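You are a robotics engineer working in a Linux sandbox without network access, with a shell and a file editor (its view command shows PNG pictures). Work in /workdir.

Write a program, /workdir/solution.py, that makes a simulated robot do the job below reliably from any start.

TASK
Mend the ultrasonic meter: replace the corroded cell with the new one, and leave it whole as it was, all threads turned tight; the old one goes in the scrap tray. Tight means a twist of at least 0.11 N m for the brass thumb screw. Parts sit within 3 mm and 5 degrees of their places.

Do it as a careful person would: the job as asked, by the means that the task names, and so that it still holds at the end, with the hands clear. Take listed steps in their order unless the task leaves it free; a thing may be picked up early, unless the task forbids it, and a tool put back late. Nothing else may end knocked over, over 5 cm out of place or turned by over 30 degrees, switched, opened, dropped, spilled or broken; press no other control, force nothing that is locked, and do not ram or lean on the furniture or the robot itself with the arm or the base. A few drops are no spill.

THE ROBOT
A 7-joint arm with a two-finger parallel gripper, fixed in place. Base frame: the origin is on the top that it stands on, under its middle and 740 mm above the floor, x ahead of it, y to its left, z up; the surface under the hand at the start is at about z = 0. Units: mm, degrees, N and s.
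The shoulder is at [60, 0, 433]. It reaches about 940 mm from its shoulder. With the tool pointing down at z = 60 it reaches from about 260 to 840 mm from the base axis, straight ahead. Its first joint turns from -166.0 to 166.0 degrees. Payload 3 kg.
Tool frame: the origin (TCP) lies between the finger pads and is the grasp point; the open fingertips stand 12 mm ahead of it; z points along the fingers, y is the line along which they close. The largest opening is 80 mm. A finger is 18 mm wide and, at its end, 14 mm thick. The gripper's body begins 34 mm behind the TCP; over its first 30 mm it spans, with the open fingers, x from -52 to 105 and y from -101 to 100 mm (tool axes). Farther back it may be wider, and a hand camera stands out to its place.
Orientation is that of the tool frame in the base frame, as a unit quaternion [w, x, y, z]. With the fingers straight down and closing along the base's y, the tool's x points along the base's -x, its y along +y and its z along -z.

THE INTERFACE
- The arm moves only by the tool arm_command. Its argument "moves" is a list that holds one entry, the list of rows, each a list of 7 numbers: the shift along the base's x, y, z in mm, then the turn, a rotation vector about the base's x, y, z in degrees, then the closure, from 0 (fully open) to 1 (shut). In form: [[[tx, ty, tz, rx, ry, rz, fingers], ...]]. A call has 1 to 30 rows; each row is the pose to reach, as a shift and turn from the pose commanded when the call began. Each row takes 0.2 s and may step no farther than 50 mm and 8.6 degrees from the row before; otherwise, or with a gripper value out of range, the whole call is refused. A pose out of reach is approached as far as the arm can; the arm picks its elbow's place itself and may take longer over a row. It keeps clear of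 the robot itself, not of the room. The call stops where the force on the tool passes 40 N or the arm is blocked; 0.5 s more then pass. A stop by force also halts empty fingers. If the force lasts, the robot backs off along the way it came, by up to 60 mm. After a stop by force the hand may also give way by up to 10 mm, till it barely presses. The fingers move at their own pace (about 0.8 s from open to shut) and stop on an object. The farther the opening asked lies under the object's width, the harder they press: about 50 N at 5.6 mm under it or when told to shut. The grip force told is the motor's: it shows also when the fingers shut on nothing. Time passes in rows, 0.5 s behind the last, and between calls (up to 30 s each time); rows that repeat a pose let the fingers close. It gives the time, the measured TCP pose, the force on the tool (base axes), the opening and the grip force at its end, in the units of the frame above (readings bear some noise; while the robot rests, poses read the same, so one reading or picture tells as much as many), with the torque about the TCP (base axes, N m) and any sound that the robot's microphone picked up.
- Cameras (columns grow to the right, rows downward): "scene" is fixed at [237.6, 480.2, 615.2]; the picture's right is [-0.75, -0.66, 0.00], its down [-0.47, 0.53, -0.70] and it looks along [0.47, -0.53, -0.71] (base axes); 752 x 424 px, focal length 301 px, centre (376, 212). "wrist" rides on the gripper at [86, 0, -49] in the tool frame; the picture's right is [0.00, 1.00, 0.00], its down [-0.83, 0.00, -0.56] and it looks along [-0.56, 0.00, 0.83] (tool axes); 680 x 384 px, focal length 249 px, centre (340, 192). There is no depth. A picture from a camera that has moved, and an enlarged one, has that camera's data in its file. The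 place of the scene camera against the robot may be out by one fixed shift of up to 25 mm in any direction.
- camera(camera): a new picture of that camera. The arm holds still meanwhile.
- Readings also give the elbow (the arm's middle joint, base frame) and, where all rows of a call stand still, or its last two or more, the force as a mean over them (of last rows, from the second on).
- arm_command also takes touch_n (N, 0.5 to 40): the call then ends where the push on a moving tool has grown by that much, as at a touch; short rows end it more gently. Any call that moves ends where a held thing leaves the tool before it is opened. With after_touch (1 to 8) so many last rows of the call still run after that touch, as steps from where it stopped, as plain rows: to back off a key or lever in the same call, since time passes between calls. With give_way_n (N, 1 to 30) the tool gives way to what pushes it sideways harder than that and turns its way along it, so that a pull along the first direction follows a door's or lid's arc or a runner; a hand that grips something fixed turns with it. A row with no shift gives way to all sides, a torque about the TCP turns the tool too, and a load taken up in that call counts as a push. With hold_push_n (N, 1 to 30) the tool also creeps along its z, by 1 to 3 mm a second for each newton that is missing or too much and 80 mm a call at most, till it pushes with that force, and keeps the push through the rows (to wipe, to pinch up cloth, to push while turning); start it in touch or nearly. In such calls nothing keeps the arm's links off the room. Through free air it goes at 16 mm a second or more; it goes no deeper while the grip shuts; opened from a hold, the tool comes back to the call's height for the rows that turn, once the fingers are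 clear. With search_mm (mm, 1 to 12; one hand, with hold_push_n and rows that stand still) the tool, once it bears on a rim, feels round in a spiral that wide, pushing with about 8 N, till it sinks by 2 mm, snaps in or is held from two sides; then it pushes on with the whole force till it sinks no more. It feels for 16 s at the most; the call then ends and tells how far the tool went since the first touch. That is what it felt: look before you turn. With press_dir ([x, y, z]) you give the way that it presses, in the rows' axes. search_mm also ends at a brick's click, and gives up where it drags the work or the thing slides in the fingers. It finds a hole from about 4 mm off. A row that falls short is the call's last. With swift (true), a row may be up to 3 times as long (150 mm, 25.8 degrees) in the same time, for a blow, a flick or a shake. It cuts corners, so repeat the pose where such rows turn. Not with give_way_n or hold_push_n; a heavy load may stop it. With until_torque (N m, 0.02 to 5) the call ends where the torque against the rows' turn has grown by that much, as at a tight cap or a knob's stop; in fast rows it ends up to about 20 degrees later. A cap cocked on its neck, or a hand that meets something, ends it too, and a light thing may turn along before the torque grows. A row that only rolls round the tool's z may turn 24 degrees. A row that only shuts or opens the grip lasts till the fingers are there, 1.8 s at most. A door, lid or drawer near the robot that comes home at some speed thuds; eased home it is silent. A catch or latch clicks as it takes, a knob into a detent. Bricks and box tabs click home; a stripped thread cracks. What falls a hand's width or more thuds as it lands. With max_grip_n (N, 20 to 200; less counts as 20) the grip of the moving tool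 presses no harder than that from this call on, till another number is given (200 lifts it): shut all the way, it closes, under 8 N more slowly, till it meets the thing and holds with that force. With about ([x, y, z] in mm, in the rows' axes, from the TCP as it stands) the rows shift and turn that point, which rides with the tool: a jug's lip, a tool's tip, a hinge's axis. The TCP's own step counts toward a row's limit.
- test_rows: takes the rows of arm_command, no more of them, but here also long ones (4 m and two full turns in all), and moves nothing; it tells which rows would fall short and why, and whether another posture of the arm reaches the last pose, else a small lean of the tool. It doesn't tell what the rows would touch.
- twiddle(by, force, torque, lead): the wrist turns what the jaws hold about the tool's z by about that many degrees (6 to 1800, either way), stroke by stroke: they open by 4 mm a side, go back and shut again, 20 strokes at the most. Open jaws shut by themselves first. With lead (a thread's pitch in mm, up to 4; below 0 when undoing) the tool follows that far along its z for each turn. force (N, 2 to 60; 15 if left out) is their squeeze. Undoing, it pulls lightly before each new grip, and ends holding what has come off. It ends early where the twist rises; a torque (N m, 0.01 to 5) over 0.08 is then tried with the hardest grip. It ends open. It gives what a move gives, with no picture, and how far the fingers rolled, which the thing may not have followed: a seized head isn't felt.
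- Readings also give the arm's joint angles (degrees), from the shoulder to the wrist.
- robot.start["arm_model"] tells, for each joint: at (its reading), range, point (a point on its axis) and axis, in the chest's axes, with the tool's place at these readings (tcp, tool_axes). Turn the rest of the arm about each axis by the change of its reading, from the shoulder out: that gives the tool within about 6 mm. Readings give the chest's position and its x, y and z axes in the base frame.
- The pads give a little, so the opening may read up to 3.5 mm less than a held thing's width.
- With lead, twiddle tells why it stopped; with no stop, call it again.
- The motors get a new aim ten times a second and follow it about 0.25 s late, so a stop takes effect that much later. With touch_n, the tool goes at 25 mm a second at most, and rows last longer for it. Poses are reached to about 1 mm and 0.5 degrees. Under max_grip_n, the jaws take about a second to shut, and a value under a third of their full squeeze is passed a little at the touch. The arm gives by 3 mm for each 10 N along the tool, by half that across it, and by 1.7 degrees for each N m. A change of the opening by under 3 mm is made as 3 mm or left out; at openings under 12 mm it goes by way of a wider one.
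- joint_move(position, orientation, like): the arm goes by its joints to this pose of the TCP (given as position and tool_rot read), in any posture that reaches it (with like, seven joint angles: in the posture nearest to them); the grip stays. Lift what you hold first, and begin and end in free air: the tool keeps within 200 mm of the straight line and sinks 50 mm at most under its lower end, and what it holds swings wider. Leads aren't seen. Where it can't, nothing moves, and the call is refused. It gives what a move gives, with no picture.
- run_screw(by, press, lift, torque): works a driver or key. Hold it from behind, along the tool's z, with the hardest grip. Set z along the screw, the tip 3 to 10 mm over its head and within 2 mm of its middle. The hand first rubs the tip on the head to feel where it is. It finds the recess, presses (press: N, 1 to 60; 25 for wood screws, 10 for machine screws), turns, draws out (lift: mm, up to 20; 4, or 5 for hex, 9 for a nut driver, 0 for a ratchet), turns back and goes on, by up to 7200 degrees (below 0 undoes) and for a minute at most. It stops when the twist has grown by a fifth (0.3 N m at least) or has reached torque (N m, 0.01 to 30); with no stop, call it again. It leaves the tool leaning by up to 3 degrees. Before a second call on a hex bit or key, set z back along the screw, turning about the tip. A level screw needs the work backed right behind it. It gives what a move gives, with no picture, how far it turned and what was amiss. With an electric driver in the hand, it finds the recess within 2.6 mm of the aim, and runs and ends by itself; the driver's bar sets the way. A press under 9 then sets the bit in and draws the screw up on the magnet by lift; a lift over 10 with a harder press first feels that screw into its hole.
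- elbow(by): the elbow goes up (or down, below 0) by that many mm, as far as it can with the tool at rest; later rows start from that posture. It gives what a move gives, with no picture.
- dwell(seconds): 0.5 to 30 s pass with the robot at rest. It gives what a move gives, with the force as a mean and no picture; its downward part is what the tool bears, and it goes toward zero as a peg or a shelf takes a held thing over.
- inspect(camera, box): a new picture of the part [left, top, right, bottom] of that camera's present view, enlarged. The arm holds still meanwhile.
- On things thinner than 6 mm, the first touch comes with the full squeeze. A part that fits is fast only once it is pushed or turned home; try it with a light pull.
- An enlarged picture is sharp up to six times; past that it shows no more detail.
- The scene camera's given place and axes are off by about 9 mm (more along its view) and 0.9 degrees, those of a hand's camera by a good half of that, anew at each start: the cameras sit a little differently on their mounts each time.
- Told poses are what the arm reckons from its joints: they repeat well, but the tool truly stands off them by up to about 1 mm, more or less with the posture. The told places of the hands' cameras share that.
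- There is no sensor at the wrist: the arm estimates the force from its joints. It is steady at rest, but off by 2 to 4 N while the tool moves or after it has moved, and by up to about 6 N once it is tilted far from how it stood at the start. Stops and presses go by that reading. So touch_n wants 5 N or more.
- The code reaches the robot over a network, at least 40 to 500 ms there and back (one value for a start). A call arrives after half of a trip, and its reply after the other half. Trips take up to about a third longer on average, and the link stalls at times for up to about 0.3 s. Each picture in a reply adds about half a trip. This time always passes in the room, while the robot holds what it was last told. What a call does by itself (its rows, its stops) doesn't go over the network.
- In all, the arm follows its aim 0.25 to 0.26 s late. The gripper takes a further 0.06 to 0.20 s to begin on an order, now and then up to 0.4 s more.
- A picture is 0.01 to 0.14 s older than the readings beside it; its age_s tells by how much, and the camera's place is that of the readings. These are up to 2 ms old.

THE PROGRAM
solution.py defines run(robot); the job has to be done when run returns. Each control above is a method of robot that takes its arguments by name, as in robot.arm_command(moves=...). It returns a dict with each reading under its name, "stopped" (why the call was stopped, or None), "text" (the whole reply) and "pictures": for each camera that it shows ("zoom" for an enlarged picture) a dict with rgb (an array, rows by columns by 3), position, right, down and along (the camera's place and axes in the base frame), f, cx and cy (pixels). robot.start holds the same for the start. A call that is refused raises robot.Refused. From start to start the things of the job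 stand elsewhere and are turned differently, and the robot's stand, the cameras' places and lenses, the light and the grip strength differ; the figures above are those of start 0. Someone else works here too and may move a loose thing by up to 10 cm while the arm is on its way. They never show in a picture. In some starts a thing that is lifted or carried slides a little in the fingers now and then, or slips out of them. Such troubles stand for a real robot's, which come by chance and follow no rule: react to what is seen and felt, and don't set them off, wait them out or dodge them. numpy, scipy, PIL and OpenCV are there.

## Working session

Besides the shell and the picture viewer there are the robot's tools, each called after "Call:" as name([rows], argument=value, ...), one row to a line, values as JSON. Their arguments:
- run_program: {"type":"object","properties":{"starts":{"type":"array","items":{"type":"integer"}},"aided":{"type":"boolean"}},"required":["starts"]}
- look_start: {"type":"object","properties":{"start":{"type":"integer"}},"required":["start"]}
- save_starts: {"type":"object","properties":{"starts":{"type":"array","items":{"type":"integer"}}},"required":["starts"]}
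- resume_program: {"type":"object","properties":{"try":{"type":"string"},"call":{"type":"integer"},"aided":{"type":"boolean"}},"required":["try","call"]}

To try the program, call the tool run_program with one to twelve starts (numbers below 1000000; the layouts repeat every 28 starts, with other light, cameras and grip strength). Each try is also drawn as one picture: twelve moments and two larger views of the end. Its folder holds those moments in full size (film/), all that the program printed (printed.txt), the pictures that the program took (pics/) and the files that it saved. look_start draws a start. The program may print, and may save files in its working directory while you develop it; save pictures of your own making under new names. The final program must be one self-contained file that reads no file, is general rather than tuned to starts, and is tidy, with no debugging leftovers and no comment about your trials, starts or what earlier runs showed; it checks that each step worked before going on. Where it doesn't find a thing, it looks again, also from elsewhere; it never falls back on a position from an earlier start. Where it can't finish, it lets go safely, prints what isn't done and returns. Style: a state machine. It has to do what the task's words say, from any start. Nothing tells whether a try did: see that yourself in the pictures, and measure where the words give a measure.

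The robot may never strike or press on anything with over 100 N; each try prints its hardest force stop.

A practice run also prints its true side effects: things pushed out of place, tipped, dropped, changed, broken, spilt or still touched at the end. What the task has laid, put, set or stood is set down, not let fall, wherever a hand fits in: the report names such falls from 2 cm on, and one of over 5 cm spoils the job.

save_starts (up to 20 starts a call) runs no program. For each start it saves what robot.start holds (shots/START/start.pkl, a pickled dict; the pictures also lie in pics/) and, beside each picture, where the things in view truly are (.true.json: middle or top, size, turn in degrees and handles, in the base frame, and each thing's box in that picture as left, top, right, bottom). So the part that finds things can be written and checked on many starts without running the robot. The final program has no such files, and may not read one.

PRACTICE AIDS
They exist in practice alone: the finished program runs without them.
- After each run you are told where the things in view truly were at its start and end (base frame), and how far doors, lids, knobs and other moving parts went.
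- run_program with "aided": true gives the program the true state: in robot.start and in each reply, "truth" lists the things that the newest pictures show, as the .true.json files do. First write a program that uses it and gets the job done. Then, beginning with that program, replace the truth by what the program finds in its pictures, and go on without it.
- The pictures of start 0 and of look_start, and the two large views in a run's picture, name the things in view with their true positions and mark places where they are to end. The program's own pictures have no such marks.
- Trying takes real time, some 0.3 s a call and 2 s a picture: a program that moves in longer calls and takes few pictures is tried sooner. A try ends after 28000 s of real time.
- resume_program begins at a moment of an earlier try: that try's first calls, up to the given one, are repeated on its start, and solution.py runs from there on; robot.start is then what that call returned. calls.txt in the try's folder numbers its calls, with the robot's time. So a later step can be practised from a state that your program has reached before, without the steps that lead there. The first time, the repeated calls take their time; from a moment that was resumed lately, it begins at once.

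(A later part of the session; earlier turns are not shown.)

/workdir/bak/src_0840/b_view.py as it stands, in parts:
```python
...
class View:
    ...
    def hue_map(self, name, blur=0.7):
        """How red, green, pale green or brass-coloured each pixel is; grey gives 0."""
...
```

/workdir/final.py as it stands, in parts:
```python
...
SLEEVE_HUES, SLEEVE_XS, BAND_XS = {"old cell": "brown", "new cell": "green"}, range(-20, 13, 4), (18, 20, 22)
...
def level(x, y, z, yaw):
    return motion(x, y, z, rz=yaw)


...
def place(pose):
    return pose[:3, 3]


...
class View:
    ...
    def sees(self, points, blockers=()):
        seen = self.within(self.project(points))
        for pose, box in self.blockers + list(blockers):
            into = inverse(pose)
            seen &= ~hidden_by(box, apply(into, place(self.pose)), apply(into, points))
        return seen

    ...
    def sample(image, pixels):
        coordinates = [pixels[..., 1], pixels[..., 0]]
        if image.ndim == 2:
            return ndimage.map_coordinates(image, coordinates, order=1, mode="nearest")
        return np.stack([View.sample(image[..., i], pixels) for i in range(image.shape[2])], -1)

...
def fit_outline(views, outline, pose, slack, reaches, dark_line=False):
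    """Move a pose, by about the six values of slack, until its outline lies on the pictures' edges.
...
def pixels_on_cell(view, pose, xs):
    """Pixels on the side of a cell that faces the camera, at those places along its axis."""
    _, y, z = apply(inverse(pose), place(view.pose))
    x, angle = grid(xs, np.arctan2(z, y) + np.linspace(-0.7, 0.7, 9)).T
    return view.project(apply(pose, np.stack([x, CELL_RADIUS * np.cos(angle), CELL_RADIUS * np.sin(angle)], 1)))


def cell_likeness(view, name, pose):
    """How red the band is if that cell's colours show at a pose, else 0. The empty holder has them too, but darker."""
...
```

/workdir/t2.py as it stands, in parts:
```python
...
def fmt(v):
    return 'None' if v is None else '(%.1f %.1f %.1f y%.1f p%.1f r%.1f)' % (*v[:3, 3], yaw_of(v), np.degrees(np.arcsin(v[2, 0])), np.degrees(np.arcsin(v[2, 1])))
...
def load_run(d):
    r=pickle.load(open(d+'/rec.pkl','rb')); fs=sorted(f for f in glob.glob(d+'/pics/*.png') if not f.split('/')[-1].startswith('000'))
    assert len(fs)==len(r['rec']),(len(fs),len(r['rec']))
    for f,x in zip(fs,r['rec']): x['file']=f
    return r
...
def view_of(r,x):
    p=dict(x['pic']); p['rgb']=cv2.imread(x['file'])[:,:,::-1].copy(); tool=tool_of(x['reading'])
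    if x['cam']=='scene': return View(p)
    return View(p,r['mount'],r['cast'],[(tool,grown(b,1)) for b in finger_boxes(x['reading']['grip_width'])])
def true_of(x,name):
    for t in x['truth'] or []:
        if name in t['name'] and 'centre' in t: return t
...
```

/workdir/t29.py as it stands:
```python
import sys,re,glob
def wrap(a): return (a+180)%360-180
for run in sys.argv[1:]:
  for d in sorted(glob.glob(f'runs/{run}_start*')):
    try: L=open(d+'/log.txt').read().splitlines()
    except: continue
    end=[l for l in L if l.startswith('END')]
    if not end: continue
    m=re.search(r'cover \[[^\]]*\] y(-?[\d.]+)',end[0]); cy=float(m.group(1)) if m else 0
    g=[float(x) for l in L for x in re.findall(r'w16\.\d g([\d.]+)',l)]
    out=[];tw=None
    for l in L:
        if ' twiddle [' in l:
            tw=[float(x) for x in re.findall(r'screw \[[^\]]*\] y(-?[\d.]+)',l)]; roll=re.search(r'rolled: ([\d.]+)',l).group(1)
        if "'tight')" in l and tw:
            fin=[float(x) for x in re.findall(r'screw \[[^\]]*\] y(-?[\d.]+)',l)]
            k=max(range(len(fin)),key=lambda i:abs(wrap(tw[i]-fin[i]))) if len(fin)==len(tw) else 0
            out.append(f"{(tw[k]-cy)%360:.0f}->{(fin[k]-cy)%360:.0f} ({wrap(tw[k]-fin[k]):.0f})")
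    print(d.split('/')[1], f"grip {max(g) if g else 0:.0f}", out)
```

```bash
cd /workdir && python3 t29.py 070; sed -n '/== fetch_cell/,$p' runs/070_start1000/log.txt | cut -c1-230 | head -130
```

```text
070_start1000 grip 0 []
070_start1002 grip 40 ['166->153 (13)', '165->151 (14)']
070_start1006 grip 42 ['165->150 (15)', '161->150 (11)']
070_start1015 grip 45 ['165->151 (14)', '164->148 (16)']
070_start1017 grip 40 ['162->153 (9)', '160->148 (12)']
070_start1019 grip 44 ['164->153 (11)', '168->153 (15)']
070_start1020 grip 45 ['169->152 (17)', '172->153 (19)']
070_start1025 grip 38 ['161->153 (8)', '165->152 (13)']
070_start1026 grip 40 ['165->154 (11)', '157->150 (7)']
070_start1027 grip 42 ['162->151 (11)', '163->148 (15)']
070_start34 grip 38 ['181->166 (15)', '166->149 (17)']
070_start35 grip 39 ['163->152 (11)', '159->146 (13)']
 232.9 == fetch_cell (call 112)
 235.9 find_cell (407.2 40.6 9.5 y-3.9 p-1.0 r-0.0)   TRUE new cell [408.0, 41.0, 9.0] y-4.0 t0
 235.9 plan_cell_grasp (407.2 40.6 9.5 y-3.9 p-1.0 r-0.0) cost 16.5 op 66 w 50 tool (407.3 40.6 14.0 y86.1 p-0.0 r-1.0)   TRUE new cell [408.0, 41.0, 9.0] y-4.0 t0
 244.9 find_cell (407.4 41.2 9.3 y-3.7 p0.7 r-0.0)   TRUE new cell [408.0, 41.0, 9.0] y-4.0 t0
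 244.9 plan_cell_grasp (407.5 40.7 9.0 y-3.8 p0.5 r0.0) cost 16.5 op 66 w 50 tool (407.5 40.7 13.5 y86.2 p0.0 r0.5)   TRUE new cell [408.0, 41.0, 9.0] y-4.0 t0
 254.6 == insert_cell (call 121)
 254.6 == lay_cell_down (call 121)
     #122 arm_command t259.8 p[370.7, 228.2, 116.3] F[0.6, 0.1, 0.4] w23.4 g0.1 J7 -18 stopped in row 22: the held thing left the tool; the commanded pose is 
       !! Dropped ('new cell',) at ['lay_cell_down:1599', 'travel:1168', 'move:946', 'follow:938', 'rows:926']
 259.8 == back_off (call 122)
 262.5 == fetch_cell (call 124)
 263.9 find_cell (372.9 249.1 10.5 y-90.5 p-1.2 r0.0)   TRUE new cell [373.0, 248.0, 13.0] y-91.0 t113
 263.9 plan_cell_grasp (372.9 249.1 10.5 y-90.5 p-1.2 r0.0) cost 18.5 op 50 w 18 tool (361.1 267.1 15.3 y-90.5 p-1.2 r-0.0)   TRUE new cell [373.0, 248.0, 13.0] y-91.0 t113
 270.1 find_cell (372.1 247.7 12.7 y-91.4 p0.1 r0.0)   TRUE new cell [373.0, 248.0, 13.0] y-91.0 t113
 270.1 plan_cell_grasp (372.1 247.7 12.7 y-91.4 p0.1 r0.0) cost 18.5 op 50 w 18 tool (360.5 266.0 17.2 y-91.4 p0.1 r0.0)   TRUE new cell [373.0, 248.0, 13.0] y-91.0 t113
       !! Stuck ('the arm fell short',) at ['fetch_cell:1542', 'take:1221', 'shut:986', 'rows:928']
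 277.7 == unwind_arm (call 132)
 284.4 == fetch_cell (call 136)
 286.5 find_cell (424.0 248.8 10.8 y-90.6 p0.2 r0.1)   TRUE new cell [425.0, 249.0, 9.0] y-90.0 t145
 286.5 plan_cell_grasp (424.0 248.8 10.8 y-90.6 p0.2 r0.1) cost 16.5 op 66 w 50 tool (424.0 248.8 15.3 y179.4 p-0.1 r-0.2)   TRUE new cell [425.0, 249.0, 9.0] y-90.0 t145
 295.0 find_cell (423.3 249.1 10.1 y-90.4 p0.6 r0.0)   TRUE new cell [425.0, 249.0, 9.0] y-90.0 t145
 295.0 plan_cell_grasp (424.0 249.2 9.4 y-89.9 p-0.1 r0.0) cost 16.5 op 66 w 50 tool (424.0 249.2 13.9 y-179.9 p0.0 r0.1)   TRUE new cell [425.0, 249.0, 9.0] y-90.0 t145
 305.4 == insert_cell (call 145)
 305.4 == lay_cell_down (call 145)
 312.2 == fetch_cell (call 149)
 313.8 find_cell (400.2 298.8 10.0 y-150.2 p0.5 r-0.0)   TRUE new cell [401.0, 299.0, 9.0] y-150.0 t130
 313.8 plan_cell_grasp (400.2 298.8 10.0 y-150.2 p0.5 r-0.0) cost 10.5 op 40 w 18 tool (400.2 298.8 14.5 y-175.2 p0.5 r-0.2)   TRUE new cell [401.0, 299.0, 9.0] y-150.0 t130
 317.4 find_cell (400.0 299.1 9.4 y-150.2 p0.3 r-0.0)   TRUE new cell [401.0, 299.0, 9.0] y-150.0 t130
 317.4 plan_cell_grasp (400.2 299.0 9.1 y-150.2 p0.1 r0.0) cost 10.5 op 40 w 18 tool (400.2 299.1 13.6 y-175.2 p0.1 r-0.0)   TRUE new cell [401.0, 299.0, 9.0] y-150.0 t130
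 323.9 == insert_cell (call 158)
     #159 arm_command t326.8 p[539.2, 287.5, 129.4] F[-1.9, -0.8, 0.6] w0.0 g34.7 J7 23 stopped in row 13: the held thing left the tool; the commanded pose is 
       !! Dropped ('new cell',) at ['insert_cell:1616', 'travel:1168', 'move:946', 'follow:938', 'rows:926']
 326.8 == back_off (call 159)
 329.5 == fetch_cell (call 161)
 330.9 find_cell (510.8 283.8 9.6 y-179.0 p-0.9 r-0.0)   TRUE new cell [511.0, 284.0, 9.0] y-179.0 t137
 330.9 plan_cell_grasp (510.8 283.8 9.6 y-179.0 p-0.9 r-0.0) cost 43.0 op 66 w 50 tool (510.6 290.5 17.0 y-89.8 p42.0 r-0.9)   TRUE new cell [511.0, 284.0, 9.0] y-179.0 t137
 344.4 find_cell None   TRUE new cell [511.0, 284.0, 9.0] y-179.0 t137
 344.4 == fetch_cell (call 166)
 347.2 find_cell None   TRUE new cell [511.0, 284.0, 9.0] y-179.0 t137
 351.6 find_cell (510.7 283.4 9.8 y-178.5 p-0.5 r-0.0)   TRUE new cell [511.0, 284.0, 9.0] y-179.0 t137
 351.6 plan_cell_grasp (510.7 283.4 9.8 y-178.5 p-0.5 r-0.0) cost 43.0 op 66 w 50 tool (510.5 290.1 17.2 y-88.9 p42.0 r-0.5)   TRUE new cell [511.0, 284.0, 9.0] y-179.0 t137
 363.6 find_cell None   TRUE new cell [511.0, 284.0, 9.0] y-179.0 t137
 363.6 == fetch_cell (call 172)
 366.4 find_cell None   TRUE new cell [511.0, 284.0, 9.0] y-179.0 t137
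 371.0 find_cell (510.4 283.8 9.6 y-178.8 p0.3 r0.0)   TRUE new cell [511.0, 284.0, 9.0] y-179.0 t137
 371.0 plan_cell_grasp (510.4 283.8 9.6 y-178.8 p0.3 r0.0) cost 43.0 op 66 w 50 tool (510.3 290.5 17.1 y-88.6 p42.0 r0.3)   TRUE new cell [511.0, 284.0, 9.0] y-179.0 t137
 383.0 find_cell None   TRUE new cell [511.0, 284.0, 9.0] y-179.0 t137
 383.0 == fetch_cell (call 178)
 385.7 find_cell None   TRUE new cell [511.0, 284.0, 9.0] y-179.0 t137
 390.6 find_cell (510.7 283.5 9.4 y-178.5 p-1.0 r-0.0)   TRUE new cell [511.0, 284.0, 9.0] y-179.0 t137
 390.6 plan_cell_grasp (510.7 283.5 9.4 y-178.5 p-1.0 r-0.0) cost 43.0 op 66 w 50 tool (510.4 290.2 16.8 y-89.4 p42.0 r-1.0)   TRUE new cell [511.0, 284.0, 9.0] y-179.0 t137
 402.2 find_cell None   TRUE new cell [511.0, 284.0, 9.0] y-179.0 t137
 402.2 == fetch_cell (call 184)
 405.0 find_cell None   TRUE new cell [511.0, 284.0, 9.0] y-179.0 t137
 409.4 find_cell (510.3 283.7 9.9 y-178.5 p0.8 r-0.0)   TRUE new cell [511.0, 284.0, 9.0] y-179.0 t137
 409.4 plan_cell_grasp (510.3 283.7 9.9 y-178.5 p0.8 r-0.0) cost 43.0 op 66 w 50 tool (510.2 290.3 17.3 y-87.8 p42.0 r0.8)   TRUE new cell [511.0, 284.0, 9.0] y-179.0 t137
 421.6 find_cell None   TRUE new cell [511.0, 284.0, 9.0] y-179.0 t137
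 421.6 == fetch_cell (call 190)
 424.6 find_cell None   TRUE new cell [511.0, 284.0, 9.0] y-179.0 t137
 429.4 find_cell (510.8 283.6 9.4 y-178.2 p-0.9 r0.0)   TRUE new cell [511.0, 284.0, 9.0] y-179.0 t137
 429.4 plan_cell_grasp (510.8 283.6 9.4 y-178.2 p-0.9 r0.0) cost 43.0 op 66 w 50 tool (510.5 290.3 16.8 y-89.0 p42.0 r-0.9)   TRUE new cell [511.0, 284.0, 9.0] y-179.0 t137
 442.9 find_cell None   TRUE new cell [511.0, 284.0, 9.0] y-179.0 t137
 442.9 == fetch_cell (call 196)
 445.5 find_cell None   TRUE new cell [511.0, 284.0, 9.0] y-179.0 t137
 450.2 find_cell (510.3 283.8 9.7 y-178.8 p0.2 r-0.0)   TRUE new cell [511.0, 284.0, 9.0] y-179.0 t137
 450.2 plan_cell_grasp (510.3 283.8 9.7 y-178.8 p0.2 r-0.0) cost 43.0 op 66 w 50 tool (510.2 290.4 17.1 y-88.7 p42.0 r0.2)   TRUE new cell [511.0, 284.0, 9.0] y-179.0 t137
 465.8 find_cell None   TRUE new cell [511.0, 284.0, 9.0] y-179.0 t137
 465.8 == fetch_cell (call 202)
 468.6 find_cell None   TRUE new cell [511.0, 284.0, 9.0] y-179.0 t137
 473.3 find_cell (510.8 283.7 9.2 y-178.4 p-0.7 r-0.0)   TRUE new cell [511.0, 284.0, 9.0] y-179.0 t137
 473.3 plan_cell_grasp (510.8 283.7 9.2 y-178.4 p-0.7 r-0.0) cost 43.0 op 66 w 50 tool (510.5 290.4 16.6 y-89.0 p42.0 r-0.7)   TRUE new cell [511.0, 284.0, 9.0] y-179.0 t137
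 483.0 find_cell None   TRUE new cell [511.0, 284.0, 9.0] y-179.0 t137
 483.0 == fetch_cell (call 208)
 485.5 find_cell None   TRUE new cell [511.0, 284.0, 9.0] y-179.0 t137
 490.1 find_cell (510.5 283.9 9.9 y-178.9 p0.7 r-0.0)   TRUE new cell [511.0, 284.0, 9.0] y-179.0 t137
 490.1 plan_cell_grasp (510.5 283.9 9.9 y-178.9 p0.7 r-0.0) cost 43.0 op 66 w 50 tool (510.4 290.5 17.4 y-88.3 p42.0 r0.7)   TRUE new cell [511.0, 284.0, 9.0] y-179.0 t137
 499.7 find_cell None   TRUE new cell [511.0, 284.0, 9.0] y-179.0 t137
 499.7 == fetch_cell (call 214)
 502.2 find_cell None   TRUE new cell [511.0, 284.0, 9.0] y-179.0 t137
 506.8 find_cell (510.6 283.7 9.8 y-178.6 p0.1 r-0.0)   TRUE new cell [511.0, 284.0, 9.0] y-179.0 t137
 506.8 plan_cell_grasp (510.6 283.7 9.8 y-178.6 p0.1 r-0.0) cost 43.0 op 66 w 50 tool (510.4 290.4 17.2 y-88.5 p42.0 r0.1)   TRUE new cell [511.0, 284.0, 9.0] y-179.0 t137
 517.5 find_cell None   TRUE new cell [511.0, 284.0, 9.0] y-179.0 t137
 517.5 == fetch_cell (call 220)
 520.0 find_cell None   TRUE new cell [511.0, 284.0, 9.0] y-179.0 t137
 524.5 find_cell (510.5 283.7 9.5 y-178.3 p-0.1 r-0.0)   TRUE new cell [511.0, 284.0, 9.0] y-179.0 t137
 524.5 plan_cell_grasp (510.5 283.7 9.5 y-178.3 p-0.1 r-0.0) cost 43.0 op 66 w 50 tool (510.3 290.4 17.0 y-88.4 p42.0 r-0.1)   TRUE new cell [511.0, 284.0, 9.0] y-179.0 t137
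 534.0 find_cell None   TRUE new cell [511.0, 284.0, 9.0] y-179.0 t137
 534.0 == fetch_cell (call 226)
 536.5 find_cell None   TRUE new cell [511.0, 284.0, 9.0] y-179.0 t137
 541.0 find_cell (510.6 283.6 9.4 y-178.2 p-0.8 r-0.0)   TRUE new cell [511.0, 284.0, 9.0] y-179.0 t137
 541.0 plan_cell_grasp (510.6 283.6 9.4 y-178.2 p-0.8 r-0.0) cost 43.0 op 66 w 50 tool (510.3 290.3 16.8 y-88.9 p42.0 r-0.8)   TRUE new cell [511.0, 284.0, 9.0] y-179.0 t137
 550.5 find_cell None   TRUE new cell [511.0, 284.0, 9.0] y-179.0 t137
 550.5 == fetch_cell (call 232)
 553.0 find_cell None   TRUE new cell [511.0, 284.0, 9.0] y-179.0 t137
 557.4 find_cell (510.5 283.7 9.5 y-178.6 p0.2 r-0.0)   TRUE new cell [511.0, 284.0, 9.0] y-179.0 t137
 557.4 plan_cell_grasp (510.5 283.7 9.5 y-178.6 p0.2 r-0.0) cost 43.0 op 66 w 50 tool (510.4 290.4 16.9 y-88.4 p42.0 r0.2)   TRUE new cell [511.0, 284.0, 9.0] y-179.0 t137
 567.9 find_cell None   TRUE new cell [511.0, 284.0, 9.0] y-179.0 t137
 567.9 == fetch_cell (call 238)
 570.5 find_cell None   TRUE new cell [511.0, 284.0, 9.0] y-179.0 t137
 575.1 find_cell (510.8 283.7 9.7 y-178.3 p-0.3 r-0.0)   TRUE new cell [511.0, 284.0, 9.0] y-179.0 t137
 575.1 plan_cell_grasp (510.8 283.7 9.7 y-178.3 p-0.3 r-0.0) cost 43.0 op 66 w 50 tool (510.5 290.4 17.1 y-88.5 p42.0 r-0.3)   TRUE new cell [511.0, 284.0, 9.0] y-179.0 t137
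 586.2 find_cell None   TRUE new cell [511.0, 284.0, 9.0] y-179.0 t137
 586.2 == fetch_cell (call 244)
 588.7 find_cell None   TRUE new cell [511.0, 284.0, 9.0] y-179.0 t137
 593.3 find_cell (510.5 283.7 9.7 y-178.5 p0.3 r-0.0)   TRUE new cell [511.0, 284.0, 9.0] y-179.0 t137
 593.3 plan_cell_grasp (510.5 283.7 9.7 y-178.5 p0.3 r-0.0) cost 43.0 op 66 w 50 tool (510.3 290.4 17.1 y-88.2 p42.0 r0.3)   TRUE new cell [511.0, 284.0, 9.0] y-179.0 t137
 604.3 find_cell None   TRUE new cell [511.0, 284.0, 9.0] y-179.0 t137
 604.3 == fetch_cell (call 250)
 607.1 find_cell None   TRUE new cell [511.0, 284.0, 9.0] y-179.0 t137
 611.7 find_cell (510.8 283.6 9.4 y-178.3 p-0.5 r-0.0)   TRUE new cell [511.0, 284.0, 9.0] y-179.0 t137
 611.7 plan_cell_grasp (510.8 283.6 9.4 y-178.3 p-0.5 r-0.0) cost 43.0 op 66 w 50 tool (510.5 290.3 16.9 y-88.8 p42.0 r-0.5)   TRUE new cell [511.0, 284.0, 9.0] y-179.0 t137
 624.3 find_cell None   TRUE new cell [511.0, 284.0, 9.0] y-179.0 t137
 624.3 == fetch_cell (call 256)
 626.8 find_cell None   TRUE new cell [511.0, 284.0, 9.0] y-179.0 t137
 631.4 find_cell (510.7 283.8 9.7 y-178.7 p0.1 r-0.0)   TRUE new cell [511.0, 284.0, 9.0] y-179.0 t137
 631.4 plan_cell_grasp (510.7 283.8 9.7 y-178.7 p0.1 r-0.0) cost 43.0 op 66 w 50 tool (510.5 290.5 17.1 y-88.6 p42.0 r0.1)   TRUE new cell [511.0, 284.0, 9.0] y-179.0 t137
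 642.4 find_cell None   TRUE new cell [511.0, 284.0, 9.0] y-179.0 t137
 642.4 == fetch_cell (call 262)
 645.1 find_cell None   TRUE new cell [511.0, 284.0, 9.0] y-179.0 t137
 649.7 find_cell (511.2 283.5 9.3 y-178.3 p-1.2 r0.0)   TRUE new cell [511.0, 284.0, 9.0] y-179.0 t137
 649.7 plan_cell_grasp (511.2 283.5 9.3 y-178.3 p-1.2 r0.0) cost 43.0 op 66 w 50 tool (510.9 290.2 16.7 y-89.3 p42.0 r-1.2)   TRUE new cell [511.0, 284.0, 9.0] y-179.0 t137
 661.7 find_cell None   TRUE new cell [511.0, 284.0, 9.0] y-179.0 t137
 661.7 == fetch_cell (call 268)
 664.3 find_cell None   TRUE new cell [511.0, 284.0, 9.0] y-179.0 t137
 668.9 find_cell (510.6 283.5 10.0 y-178.7 p0.2 r-0.0)   TRUE new cell [511.0, 284.0, 9.0] y-179.0 t137
 668.9 plan_cell_grasp (510.6 283.5 10.0 y-178.7 p0.2 r-0.0) cost 43.0 op 66 w 50 tool (510.5 290.2 17.4 y-88.5 p42.0 r0.2)   TRUE new cell [511.0, 284.0, 9.0] y-179.0 t137
 681.8 find_cell None   TRUE new cell [511.0, 284.0, 9.0] y-179.0 t137
 681.8 == fetch_cell (call 274)
 684.2 find_cell None   TRUE new cell [511.0, 284.0, 9.0] y-179.0 t137
 688.8 find_cell (510.8 283.6 9.4 y-178.1 p-0.6 r-0.0)   TRUE new cell [511.0, 284.0, 9.0] y-179.0 t137
```

View /workdir/runs/070_start1000/film.png

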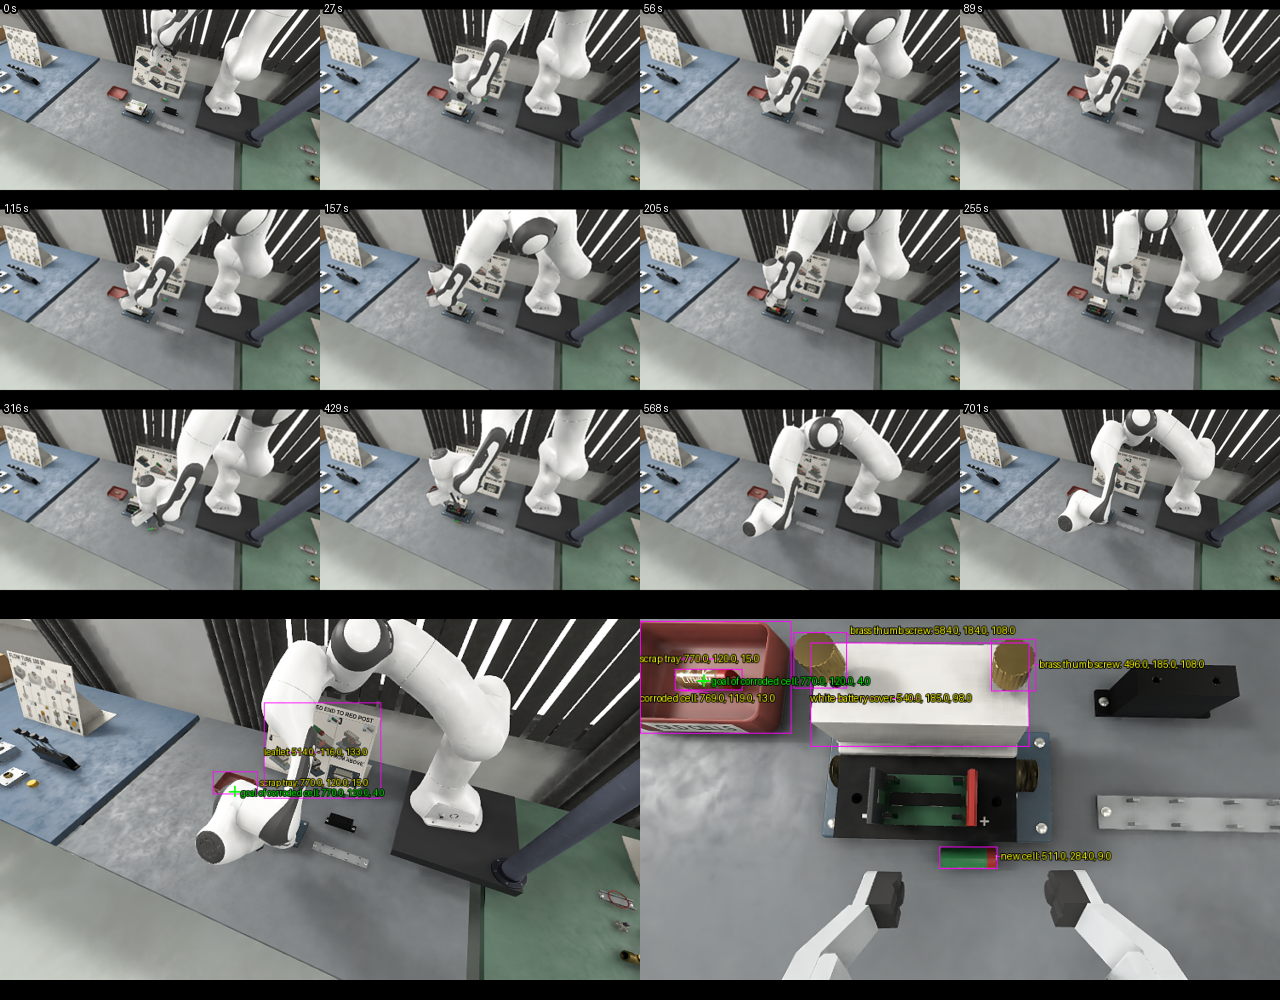

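```bash
cd /workdir && ls runs/070_start1000/pics | grep -v json | sed -n 20,60p | tr '\n' ' '; sed -n 1,400p src/c_find.py | sed -n '/^def cell_outline/,/^def fit_held_cell/p'
```

```text
141_wrist.png 145_zoom.png 155_wrist.png 159_zoom.png 169_wrist.png 172_zoom.png 183_wrist.png 187_zoom.png 196_wrist.png 200_zoom.png 202_wrist.png 204_wrist.png 207_zoom.png 209_wrist.png 211_wrist.png 214_zoom.png 216_wrist.png 218_wrist.png 220_zoom.png 223_wrist.png 225_wrist.png 227_zoom.png 229_wrist.png 232_wrist.png 234_zoom.png 236_wrist.png 238_wrist.png 241_zoom.png 243_wrist.png 245_wrist.png 247_zoom.png 249_wrist.png 251_wrist.png 254_zoom.png 256_wrist.png 258_wrist.png 260_zoom.png 262_wrist.png 264_wrist.png 267_zoom.png 269_wrist.png def cell_outline(view, pose):
    """The cell's two long sides, the rims of its ends and the edge of its red band, as far as they show."""
    eye = apply(inverse(pose), place(view.pose))
    toward, spread = np.arctan2(eye[2], eye[1]), np.arccos(min(CELL_RADIUS / np.hypot(*eye[1:]), 1.0))
    points, tangents = [], []
    for angle, x in itertools.product((toward - spread, toward + spread), np.linspace(-22, 21, 14)):
        points.append((x, CELL_RADIUS * np.cos(angle), CELL_RADIUS * np.sin(angle)))
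        tangents.append((1.0, 0.0, 0.0))
    for x, radius, far_side in ((CELL_BACK, CELL_RIM_RADIUS, eye[0] < CELL_BACK), (CELL_BAND, CELL_RADIUS, False),
                                (CELL_FRONT, CELL_RIM_RADIUS, eye[0] > CELL_FRONT)):
        for angle in toward + np.pi * far_side + np.linspace(-1.1, 1.1, 11):
            points.append((x, radius * np.cos(angle), radius * np.sin(angle)))
            tangents.append((0.0, -np.sin(angle), np.cos(angle)))
    seen = view.sees(apply(pose, points))
    return np.array(points)[seen], np.array(tangents)[seen]


def sleeve_patches(view, name):
    """The patches that have the hue of that cell's sleeve."""
    scale = view.f / max(view.pose[2, 3], 100.0)
    sleeve = (view.hue_map(SLEEVE_HUES[name]) > 0.06) & view.unblocked()
    return blobs(sleeve, max(100 * scale ** 2, 10), close=int(np.clip(4 * scale, 3, 25)))[:8]


def fit_sleeve(view, pixels, guess, slack):
    """Move a cell's pose until the part of its sleeve that faces the camera fills the patch."""
    eye, band = apply(inverse(guess), place(view.pose)), ring(CELL_BAND, CELL_RADIUS)
    sleeve = np.vstack([ring(CELL_BACK, CELL_RADIUS), band[band[:, 1:] @ eye[1:] > 0]])
    return fit_hulls([(view, sleeve, pixels)], guess, slack)


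def pixels_on_cell(view, pose, xs):
    """Pixels on the side of a cell that faces the camera, at those places along its axis."""
    _, y, z = apply(inverse(pose), place(view.pose))
    x, angle = grid(xs, np.arctan2(z, y) + np.linspace(-0.7, 0.7, 9)).T
    return view.project(apply(pose, np.stack([x, CELL_RADIUS * np.cos(angle), CELL_RADIUS * np.sin(angle)], 1)))


def cell_likeness(view, name, pose):
    """How red the band is if that cell's colours show at a pose, else 0. The empty holder has them too, but darker."""
    band, sleeve = pixels_on_cell(view, pose, BAND_XS), pixels_on_cell(view, pose, SLEEVE_XS)
    red = np.percentile(view.sample(view.hue_map("red"), band), 70)
    tint = np.percentile(view.sample(view.hue_map(SLEEVE_HUES[name]), sleeve), 70)
    band_light, sleeve_light = (view.sample(view.colour, pixels).max(1) for pixels in (band, sleeve))
    return red if red > 0.1 and tint > 0.05 and np.percentile(sleeve_light, 20) > 0.47 * np.median(band_light) else 0


def resting_places(view, pixel, meter):
    """Where a cell seen at that pixel may lie: on the meter's top, and on its plate or else the table."""
    def above(box, z):
        point = view.on_plane(pixel, z)
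        x, y, _ = apply(inverse(meter), point)
        return [point] if box[0] < x < box[1] and box[2] < y < box[3] else []

    on_table = view.on_plane(pixel, CELL_RADIUS + 2)
    if on_table is None:
        return []
    low = above(METER_PLATE, METER_PLATE[5] + CELL_RADIUS) or [on_table]
    return above(grown(METER_BODY, 12), CELL_SEAT_Z) + low * bool(view.sees(low[0], [(meter, METER_BODY)]))


def cell_guesses(view, name, meter, leaflet):
    """Rough poses for that cell: in or on the holder, and wherever a patch has the hue and shape of its sleeve."""
    guesses = [meter @ motion(z=z, rz=turn) for z, turn in grid((CELL_SEAT_Z, CELL_ON_CLIPS_Z), (0, 180))]
    for pixels in sleeve_patches(view, name):
        middle = (pixels.min(0) + pixels.max(0)) / 2
        for point in [] if shows_leaflet(view, middle, leaflet) else resting_places(view, middle, meter):
            if np.linalg.norm(point - place(meter)) < 520 and 120 < len(pixels) / view.scale(point) ** 2 < 1500:
                fits = [fit_sleeve(view, pixels, level(*point, yaw) @ motion(x=4), (20, 20, 0.3, .01, 0.3, 40))
                        for yaw in range(0, 360, 60)]
                guesses += [pose for pose, miss in sorted(fits, key=lambda fit: fit[1])[:4] if miss < 4]
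    return guesses


def find_cell(view, name, meter, leaflet, hints=()):
    """The pose of a lying cell, with x toward its red end, or None. The hints are further poses to try."""
    fits = []
    for guess in [*cell_guesses(view, name, meter, leaflet), *hints]:
        if view.sees(place(guess)):
            pose, share = fit_outline([view], cell_outline, guess, (4, 4, 1, .01, 2, 8), (3, 1.5, 1))
            likeness = cell_likeness(view, name, pose)
            if share > 0.55 and likeness:
                fits.append((share + likeness, pose))
    return max(fits, key=lambda fit: fit[0], default=(0, None))[1]


def fit_held_cell(view, guess):
```

```bash
cd /workdir && cat src/b_view.py; cat t9.py
```

```text
# ---------------------------------------------------------------- pictures

def told_pose(picture):
    """The camera's pose as the robot tells it: x to the right, y down, z along the view."""
    left, _, right = np.linalg.svd(np.array([picture["right"], picture["down"], picture["along"]], float).T)
    pose = np.eye(4)
    pose[:3, :3], pose[:3, 3] = left @ right, picture["position"]
    return pose


def colour_cast(rgb):
    """The tint of the picture's grey things, as a gain for each channel."""
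    pixels = rgb[::4, ::4].reshape(-1, 3).astype(float)
    pixels = pixels[(pixels.min(1) > 35) & (pixels.max(1) < 245)]
    if len(pixels) < 50:
        return np.ones(3)
    return np.median(pixels / pixels.mean(1, keepdims=True), 0)


class View:
    """A picture with its camera. The blockers are (pose, box) pairs that may hide things in it."""

    def __init__(self, picture, mount_error=np.zeros(6), cast=None, blockers=()):
        self.told = told_pose(picture)
        self.pose = self.told @ motion(*mount_error)
        self.f = picture["f"]
        self.centre = np.array([picture["cx"], picture["cy"]]) - 0.5
        self.rgb = np.asarray(picture["rgb"])
        self.size = np.array(self.rgb.shape[1::-1])
        self.cast = colour_cast(self.rgb) if cast is None else cast
        self.colour = (self.rgb / self.cast).astype(np.float32)
        self.grey = self.colour.mean(2)
        self.blockers = list(blockers)
        self.hue_map = cache(self._hue_map)

    def project(self, points, pose=None):
        pose = self.pose if pose is None else pose
        local = (np.asarray(points, float) - place(pose)) @ pose[:3, :3]
        return self.centre + self.f * local[..., :2] / np.maximum(local[..., 2:], 1.0)

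    def ray(self, pixel):
        return unit(self.pose[:3, :3] @ np.append((np.asarray(pixel) - self.centre) / self.f, 1.0))

    def on_plane(self, pixel, z):
        """Where the pixel's ray meets that height, or None."""
        ray = self.ray(pixel)
        return None if ray[2] > -0.1 else place(self.pose) + ray * (z - self.pose[2, 3]) / ray[2]

    def scale(self, point):
        """Pixels per mm at that point."""
        return self.f / max((point - place(self.pose)) @ self.pose[:3, 2], 1.0)

    def within(self, pixels, border=2.0):
        return ((pixels >= border) & (pixels <= self.size - 1 - border)).all(-1)

    def sees(self, points, blockers=()):
        seen = self.within(self.project(points))
        for pose, box in self.blockers + list(blockers):
            into = inverse(pose)
            seen &= ~hidden_by(box, apply(into, place(self.pose)), apply(into, points))
        return seen

    def unblocked(self, border=0):
        """The pixels that lie more than border pixels from the blockers and the picture's edge."""
        mask = np.ones(self.grey.shape, np.uint8)
        for pose, box in self.blockers:
            outline = cv2.convexHull(self.project(apply(pose, corners_of(box))).astype(np.int32))
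            cv2.fillConvexPoly(mask, outline, 0)
        return cv2.erode(mask, np.ones((2 * border + 1,) * 2, np.uint8), borderValue=0) > 0

    @staticmethod
    def sample(image, pixels):
        coordinates = [pixels[..., 1], pixels[..., 0]]
        if image.ndim == 2:
            return ndimage.map_coordinates(image, coordinates, order=1, mode="nearest")
        return np.stack([View.sample(image[..., i], pixels) for i in range(image.shape[2])], -1)

    def _hue_map(self, name, blur=0.7):
        """How red, green, brown, pale green or brass-coloured each pixel is; grey gives 0 or less."""
        r, g, b = cv2.split(cv2.GaussianBlur(self.colour, (0, 0), blur))
        total = r + g + b + 25.0
        if name == "red":
            return (r - g - np.abs(g - b)) / total
        if name == "green":
            return (g - np.maximum(r, b)) / total
        if name == "brown":
            return 2.1 * (g - b - np.maximum(0.14 * (r - g), 2 * (g - r))) / total
        if name == "pale green":
            return (2 * g - r - b) / total
        return (g - b - 0.8 * np.abs(0.78 * r - g)) / total


def blobs(mask, least_area, close=0):
    """The pixels (column, row) of each patch of a mask, the largest first."""
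    mask = mask.astype(np.uint8)
    joined = cv2.morphologyEx(mask, cv2.MORPH_CLOSE, np.ones((close, close), np.uint8)) if close > 1 else mask
    _, labels, stats, _ = cv2.connectedComponentsWithStats(joined)
    found = []
    for label in np.argsort(-stats[1:, cv2.CC_STAT_AREA]) + 1:
        x, y, w, h, area = stats[label]
        if area < least_area:
            break
        rows, columns = np.nonzero(labels[y:y + h, x:x + w] == label)
        found.append(np.stack([columns + x, rows + y], 1).astype(float))
    return found


def trace(view, points, tangents, reach, dark_line=False):
    """Look across a predicted outline, up to reach mm to each side, for its edge or dark line.

    Gives the pixels found, the normals in the picture, and which points gave a result.
    """
    pixels = view.project(points)
    along = unit(view.project(points + 0.1 * tangents) - pixels + 1e-12)
    normals = along[:, ::-1] * (-1, 1)
    scale = view.scale(points.mean(0))
    half = int(np.clip(reach * scale, 3, 60)) + 2
    offsets = np.arange(-half, half + 0.1, 0.5)
    spread = np.linspace(-1, 1, 5) * np.clip(0.7 * scale, 1.0, 4.0)
    probes = (pixels[:, None, None] + offsets[:, None, None] * normals[:, None, None]
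              + spread[:, None] * along[:, None, None])
    if dark_line:
        profile = view.sample(view.grey, probes).mean(2)
        width = 2 * np.clip(0.45 * scale, 1.0, 3.0)
        strength = ndimage.gaussian_filter1d(profile, width, 1, order=2, mode="nearest") * width ** 2
    else:
        profile = view.sample(view.colour, probes).mean(2)
        slope = ndimage.gaussian_filter1d(profile, 2.2, 1, order=1, mode="nearest")
        strength = np.linalg.norm(slope, axis=2) * 2.2
    peaks = (strength[:, 1:-1] >= strength[:, :-2]) & (strength[:, 1:-1] > strength[:, 2:])
    merit = np.sqrt(np.maximum(strength[:, 1:-1], 0)) * np.exp(-0.7 * (offsets[1:-1] / half) ** 2) * peaks
    best, each = merit.argmax(1) + 1, np.arange(len(points))
    before, at, after = (strength[each, best + i] for i in (-1, 0, 1))
    offset = offsets[best] + 0.25 * (before - after) / np.minimum(before - 2 * at + after, -1e-6)
    found = pixels + np.clip(offset, -half, half)[:, None] * normals
    return found, normals, (merit.max(1) > 0) & (at > 3.0) & view.within(found, 3)


def fit_outline(views, outline, pose, slack, reaches, dark_line=False):
    """Move a pose, by about the six values of slack, until its outline lies on the pictures' edges.

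    outline(view, pose) gives the visible points and their tangents in the thing's own frame.
    Returns the pose and the share of the outline that was found where it should be.
    """
    slack, change, share = np.array(slack, float), np.zeros(6), 0.0
    for reach in reaches:
        now, matches, wanted = pose @ motion(*change), [], 0
        for view in views:
            points, tangents = outline(view, now)
            if len(points) < 4:
                continue
            found, normals, good = trace(view, apply(now, points), tangents @ now[:3, :3].T, reach, dark_line)
            tolerance = max(0.15 * reach * view.scale(place(now)), 0.5)
            matches.append((view, points[good], found[good], normals[good], tolerance))
            wanted += len(points)
        if sum(len(match[1]) for match in matches) < 8:
            return now, 0.0

        def misses(values):
            moved = pose @ motion(*values)
            return np.concatenate([((view.project(apply(moved, points)) - found) * normals).sum(1) / tolerance
                                   for view, points, found, normals, tolerance in matches])

        def cost(values):
            miss = misses(values)
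            return np.concatenate([np.sign(miss) * np.sqrt(np.log1p(miss ** 2)), values / slack])

        change = least_squares(cost, change, x_scale=slack, max_nfev=25).x
        share = float((np.abs(misses(change)) < 2.5).sum() / wanted)
    return pose @ motion(*change), share


def fit_near(view, outline, guess, starts, slack, reaches, least_share):
    """Fit a thing that may have slid and tipped, from starts given as (x, z, pitch). Gives its pose or None."""
    best = (None, least_share)
    for x, z, pitch in sorted(starts, key=lambda start: np.abs(start).sum()):
        fit = fit_outline([view], outline, guess @ motion(x, 0, z, ry=pitch), slack, reaches)
        best = max(best, fit, key=lambda fit: fit[1])
        if best[1] > 0.9:
            break
    return best[0]


def fit_hulls(parts, pose, slack):
    """Move a pose until bodies fill patches of pixels. parts holds (view, body's points, pixels).

    Returns the pose and the typical miss in mm.
    """
    directions = ring(0, 1, 32)[:, 1:]
    slack, terms = np.array(slack, float), []
    for view, points, pixels in parts:
        extent = pixels @ directions.T
        columns, rows = pixels[extent.argmax(0)].astype(int).T
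        uncut = view.unblocked(2)[rows, columns]
        terms.append((view, points, directions[uncut], extent.max(0)[uncut] + 0.5, view.scale(place(pose))))

    def misses(values):
        moved = pose @ motion(*values)
        return np.concatenate([((view.project(apply(moved, points)) @ ways.T).max(0) - extent) / scale
                               for view, points, ways, extent, scale in terms])

    def cost(values):
        miss = misses(values) / 0.7
        return np.concatenate([np.sign(miss) * np.sqrt(2 * np.sqrt(1 + miss ** 2) - 2), values / slack])

    change = least_squares(cost, np.zeros(6), x_scale=slack, max_nfev=40).x
    miss = np.abs(misses(change))
    return pose @ motion(*change), float(np.percentile(miss, 70)) if len(miss) > 8 else np.inf

from t2 import *
import os
old={}
exec(''.join(open(f'bak/src_1020/{n}.py').read() for n in ('a_geom','b_view','c_find')),old)
runs=[d for d in sorted(glob.glob('runs/*')) if os.path.exists(d+'/rec.pkl') and d.split('/')[1][:3] in sys.argv[1].split(',')]
tot=Counter()
for d in runs:
    try: r=load_run(d)
    except Exception as e: print(d,e); continue
    k_=0
    for x in r['rec']:
        if x['state'] not in ('survey','fetch_cell','check_tray','check_cell','bin_old_cell') or x['truth'] is None: continue
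        if x['state']=='survey' and x['kind']=='inspect': continue
        k_+=1
        if k_>20: break
        v=view_of(r,x)
        for name,key in (('new cell','new cell'),('old cell','corroded')):
            if name=='old cell' and x['state']=='bin_old_cell': continue
            t=true_of(x,key); out=[]
            for f in (old['find_cell'],find_cell):
                t0=time.time(); c=f(v,name,r['meter'],r['leaflet']); dt=time.time()-t0
                if c is None: out.append('miss' if t else 'none')
                elif t is None: out.append('FALSE'+fmt(c))
                else:
                    e=place(c)-t['centre']; ea=wrap(yaw_of(c)-t['yaw'])
                    out.append('ok' if np.linalg.norm(e)<4 and abs(ea)<8 else 'off%s %.0f'%(np.round(e),ea))
            tot[(name,x['state'],out[0][:3],out[1][:3])]+=1
            if out[1][:3]!=out[0][:3] and out[1] not in ('ok','none'): print(x['file'],x['state'],name,out,'%.1fs'%dt)
for k in sorted(tot): print(k,tot[k])
```

```bash
cd /workdir && cat t2.py | head -60; cat > t30.py <<'EOF'
from t2 import *
r=load_run('runs/070_start1000')
xs=[x for x in r['rec'] if x['state']=='fetch_cell' and x['n']>160][:7]
ims=[]
for x in xs:
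    v=view_of(r,x); t=true_of(x,'new cell')
    true=level(*t['centre'],t['yaw'])
    print(x['file'],x['kind'],'sees',v.sees(place(true)), 'pos',np.round(place(v.pose)))
    if v.sees(place(true)):
        pose,share=fit_outline([v],cell_outline,true,(4,4,1,.01,2,8),(3,1.5,1))
        band, sleeve = pixels_on_cell(v, pose, BAND_XS), pixels_on_cell(v, pose, SLEEVE_XS)
        print('  share',share,'like',cell_likeness(v,'new cell',pose), fmt(pose), 'red',np.percentile(v.sample(v.hue_map("red"), band), 70),'tint',np.percentile(v.sample(v.hue_map('green'), sleeve), 70), [np.percentile(v.sample(v.colour,p).max(1),(20,50)) for p in (band,sleeve)])
    ims.append(cv2.resize(v.rgb,(680,384)))
ims=ims[:6]
Image.fromarray(np.vstack([np.hstack(ims[i:i+2]) for i in (0,2,4)])).save('pics/t30.png')
EOF
python3 t30.py
```

```text
import time,pickle,json,glob,sys
exec(''.join(open(f'src/{n}.py').read() for n in ('a_geom','b_view','c_find','d_arm')))
def fmt(v):
    return 'None' if v is None else '(%.1f %.1f %.1f y%.1f p%.1f r%.1f)' % (*v[:3, 3], yaw_of(v), np.degrees(np.arcsin(v[2, 0])), np.degrees(np.arcsin(v[2, 1])))
def pic(f):
    p=json.load(open(f[:-4]+'.json')); p['rgb']=cv2.imread(f)[:,:,::-1].copy(); return p
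def draw(view,outline,pose,im=None,col=(0,0,255)):
    im=view.rgb[:,:,::-1].copy() if im is None else im
    if pose is not None:
        p,_=outline(view,pose)
        for u in view.project(apply(pose,p)): cv2.circle(im,(int(round(u[0]*8)),int(round(u[1]*8))),10,col,-1,cv2.LINE_AA,3)
    return im
def sheet(ims,cols,name):
    h=max(i.shape[0] for i in ims); w=max(i.shape[1] for i in ims)
    o=np.zeros((h*((len(ims)+cols-1)//cols),w*cols,3),np.uint8)
    for k,i in enumerate(ims): o[k//cols*h:k//cols*h+i.shape[0],k%cols*w:k%cols*w+i.shape[1]]=i
    cv2.imwrite(name,o)
def label(im,t): cv2.putText(im,t,(4,16),0,.55,(0,255,255),2); return im
if __name__=='__x__':
    e=np.array([2.78,-2.79,-6.75,-0.3,-0.29,-0.29]); meter=level(540.3,192.2,0,179.6)
    d=pickle.load(open('shots/0/start.pkl','rb'))
    class R: start=d
    arm=Arm(R); cast=colour_cast(d['pictures']['wrist']['rgb'])
    def view(f,w):
        p=pic(f); tool=told_pose(p)@inverse(arm.mount)
        return View(p,e,cast,[(tool,grown(b,1)) for b in finger_boxes(w)]),tool
    ims=[]
    for f,w in (('runs/011_start0/pics/142_zoom.png',30),('runs/011_start0/pics/168_wrist.png',56),('runs/008_start0/pics/077_zoom.png',60),('runs/011_start0/pics/172_wrist.png',26)):
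        v,tool=view(f,w); t=time.time(); c=find_cell(v,'green',meter,None)
        c2,sh=fit_outline([v],cell_outline,c,(3,3,2,.01,4,5),(2,1)) if c is not None else (None,0)
        print(f,fmt(c),fmt(c2),sh,time.time()-t); ims.append(draw(v,cell_outline,c2))
    for f,w in (('runs/011_start0/pics/142_zoom.png',30),('runs/008_start0/pics/072_wrist.png',60),('runs/008_start0/pics/075_zoom.png',60),('runs/011_start0/pics/168_wrist.png',56)):
        v,tool=view(f,w); t=time.time(); c=find_cover(v,meter); print(f,fmt(c),time.time()-t); ims.append(draw(v,cover_outline,c))
    for f in ('runs/011_start0/pics/148_zoom.png','runs/011_start0/pics/152_zoom.png','runs/011_start0/pics/164_zoom.png'):
        v,tool=view(f,44.4); t=time.time(); c=fit_held_cover(v,tool@DOWN@motion(z=-23)); print(f,fmt(tool),fmt(c),time.time()-t); ims.append(draw(v,cover_outline,c))
    v,tool=view('runs/009_start0/pics/096_zoom.png',16.6); c=fit_held_cell(v,'brass',tool@DOWN@motion(z=-3)); print(fmt(tool),fmt(c)); ims.append(draw(v,cell_outline,c))
    v,tool=view('runs/009_start0/pics/104_wrist.png',40); print(fmt(find_tray(v)))
    sheet(ims,3,'pics/t.png')
def load_run(d):
    r=pickle.load(open(d+'/rec.pkl','rb')); fs=sorted(f for f in glob.glob(d+'/pics/*.png') if not f.split('/')[-1].startswith('000'))
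    assert len(fs)==len(r['rec']),(len(fs),len(r['rec']))
    for f,x in zip(fs,r['rec']): x['file']=f
    return r
def tool_of(reading):
    w,x,y,z=reading['tool_rot']; p=np.eye(4); p[:3,:3]=Rotation.from_quat([x,y,z,w]).as_matrix(); p[:3,3]=reading['position']; return p
def view_of(r,x):
    p=dict(x['pic']); p['rgb']=cv2.imread(x['file'])[:,:,::-1].copy(); tool=tool_of(x['reading'])
    if x['cam']=='scene': return View(p)
    return View(p,r['mount'],r['cast'],[(tool,grown(b,1)) for b in finger_boxes(x['reading']['grip_width'])])
def true_of(x,name):
    for t in x['truth'] or []:
        if name in t['name'] and 'centre' in t: return t
def wire(view,pose,box,im,col=(0,255,0)):
    c=view.project(apply(pose,corners_of(box)))
    for i in range(8):
        for b in (1,2,4):
            if not i&b: cv2.line(im,tuple(int(round(v*8)) for v in c[i]),tuple(int(round(v*8)) for v in c[i|b]),col,1,cv2.LINE_AA,3)
    return im
runs/070_start1000/pics/196_wrist.png camera sees True pos [447. 280. 330.]
  share 0.8688524590163934 like 0.36612812 (511.1 283.9 8.2 y-179.1 p-1.0 r-0.0) red 0.36612812 tint 0.18537715 [array([122.08706055, 165.10934448]), array([ 85.77762604, 121.20890808])]
runs/070_start1000/pics/200_zoom.png inspect sees True pos [516. 260. 170.]
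  share 0.9180327868852459 like 0 (510.3 283.9 10.3 y-178.3 p0.7 r-0.0) red 0.35932326 tint 0.21726318 [array([ 97.63721466, 165.18788147]), array([ 65.6971817 , 114.27482605])]
runs/070_start1000/pics/202_wrist.png camera sees True pos [516. 193. 216.]
  share 0.2459016393442623 like 0 (511.3 283.4 8.7 y-178.7 p-0.2 r0.0) red 0.0055182287 tint 0.10464125 [array([20.77213745, 22.08271599]), array([20.46328163, 86.84883118])]
runs/070_start1000/pics/204_wrist.png camera sees True pos [434. 334. 295.]
  share 0.7540983606557377 like 0.35709527 (511.1 283.2 8.3 y-178.4 p-0.9 r0.0) red 0.35709527 tint 0.18547502 [array([147.07342529, 172.38621521]), array([112.50805664, 135.99153137])]
runs/070_start1000/pics/207_zoom.png inspect sees True pos [516. 260. 190.]
  share 0.9508196721311475 like 0 (510.3 284.0 10.4 y-178.5 p1.1 r-0.0) red 0.37591735 tint 0.22018945 [array([104.68954773, 175.94145203]), array([ 67.66273499, 123.49554443])]
runs/070_start1000/pics/209_wrist.png camera sees True pos [518. 192. 216.]
  share 0.22950819672131148 like 0 (510.4 283.8 8.7 y-178.5 p0.1 r-0.0) red 0.009407588 tint 0.102686785 [array([18.06079521, 20.34134293]), array([21.36206436, 76.51894379])]
runs/070_start1000/pics/211_wrist.png camera sees True pos [434. 334. 296.]
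  share 0.819672131147541 like 0.37564573 (510.9 283.6 8.2 y-178.8 p-0.1 r0.0) red 0.37564573 tint 0.18653199 [array([161.24980164, 182.56466675]), array([112.37746429, 137.38179016])]Traceback (most recent call last):
  File "/workdir/t30.py", line 15, in <module>
    Image.fromarray(np.vstack([np.hstack(ims[i:i+2]) for i in (0,2,4)])).save('pics/t30.png')
    ^^^^^
NameError: name 'Image' is not defined. Did you mean: 'ndimage'?
```

```bash
cd /workdir && cat preset.py; cat x_notight.py; cat ed.py; sed -i 's/^Image.fromarray(\(.*\)).save(.*/cv2.imwrite("pics\/t30.png",(\1)[:,:,::-1])/' t30.py && python3 t30.py >/dev/null; mkdir -p bak/src_1500 && cp src/*.py bak/src_1500/
```

```text
# preset.py RUN START : prints the dev line that restores the job state after both screws are loose
import sys,pickle,re,numpy as np
d='runs/%s_start%s'%tuple(sys.argv[1:3]); r=pickle.load(open(d+'/rec.pkl','rb')); t=open(d+'/log.txt').read()
m=re.search(r'new=\(([-\d.]+) ([-\d.]+) ([-\d.]+) y([-\d.]+)',t); x,y,z,a=map(float,m.groups()); a=np.radians(a)
cell=[[np.cos(a),-np.sin(a),0,x],[np.sin(a),np.cos(a),0,y],[0,0,1,z],[0,0,0,1]]
P=dict(meter=r['meter'],leaflet=r['leaflet'],mount=r['mount'],cast=r['cast'],tray=r['things']['scrap tray'],cell=cell)
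print('_PRESET=',{k:np.array(v,float).tolist() for k,v in P.items()})
print('import random,os; _R=random.Random(os.urandom(8))')
Job.start_screw=lambda self: 'withdraw'
def sub(path, old, new, count=1):
    s=open(path).read(); assert s.count(old)>=1, (path, old); open(path,'w').write(s.replace(old,new) if count==0 else s.replace(old,new,count))
def between(path, a, b, new):
    s=open(path).read(); i=s.index(a); j=s.index(b,i) if b else len(s); open(path,'w').write(s[:i]+new+s[j:])
G,V,F,A,J,Z=('src/%s.py'%n for n in ('a_geom','b_view','c_find','d_arm','e_job','z_dev'))
```

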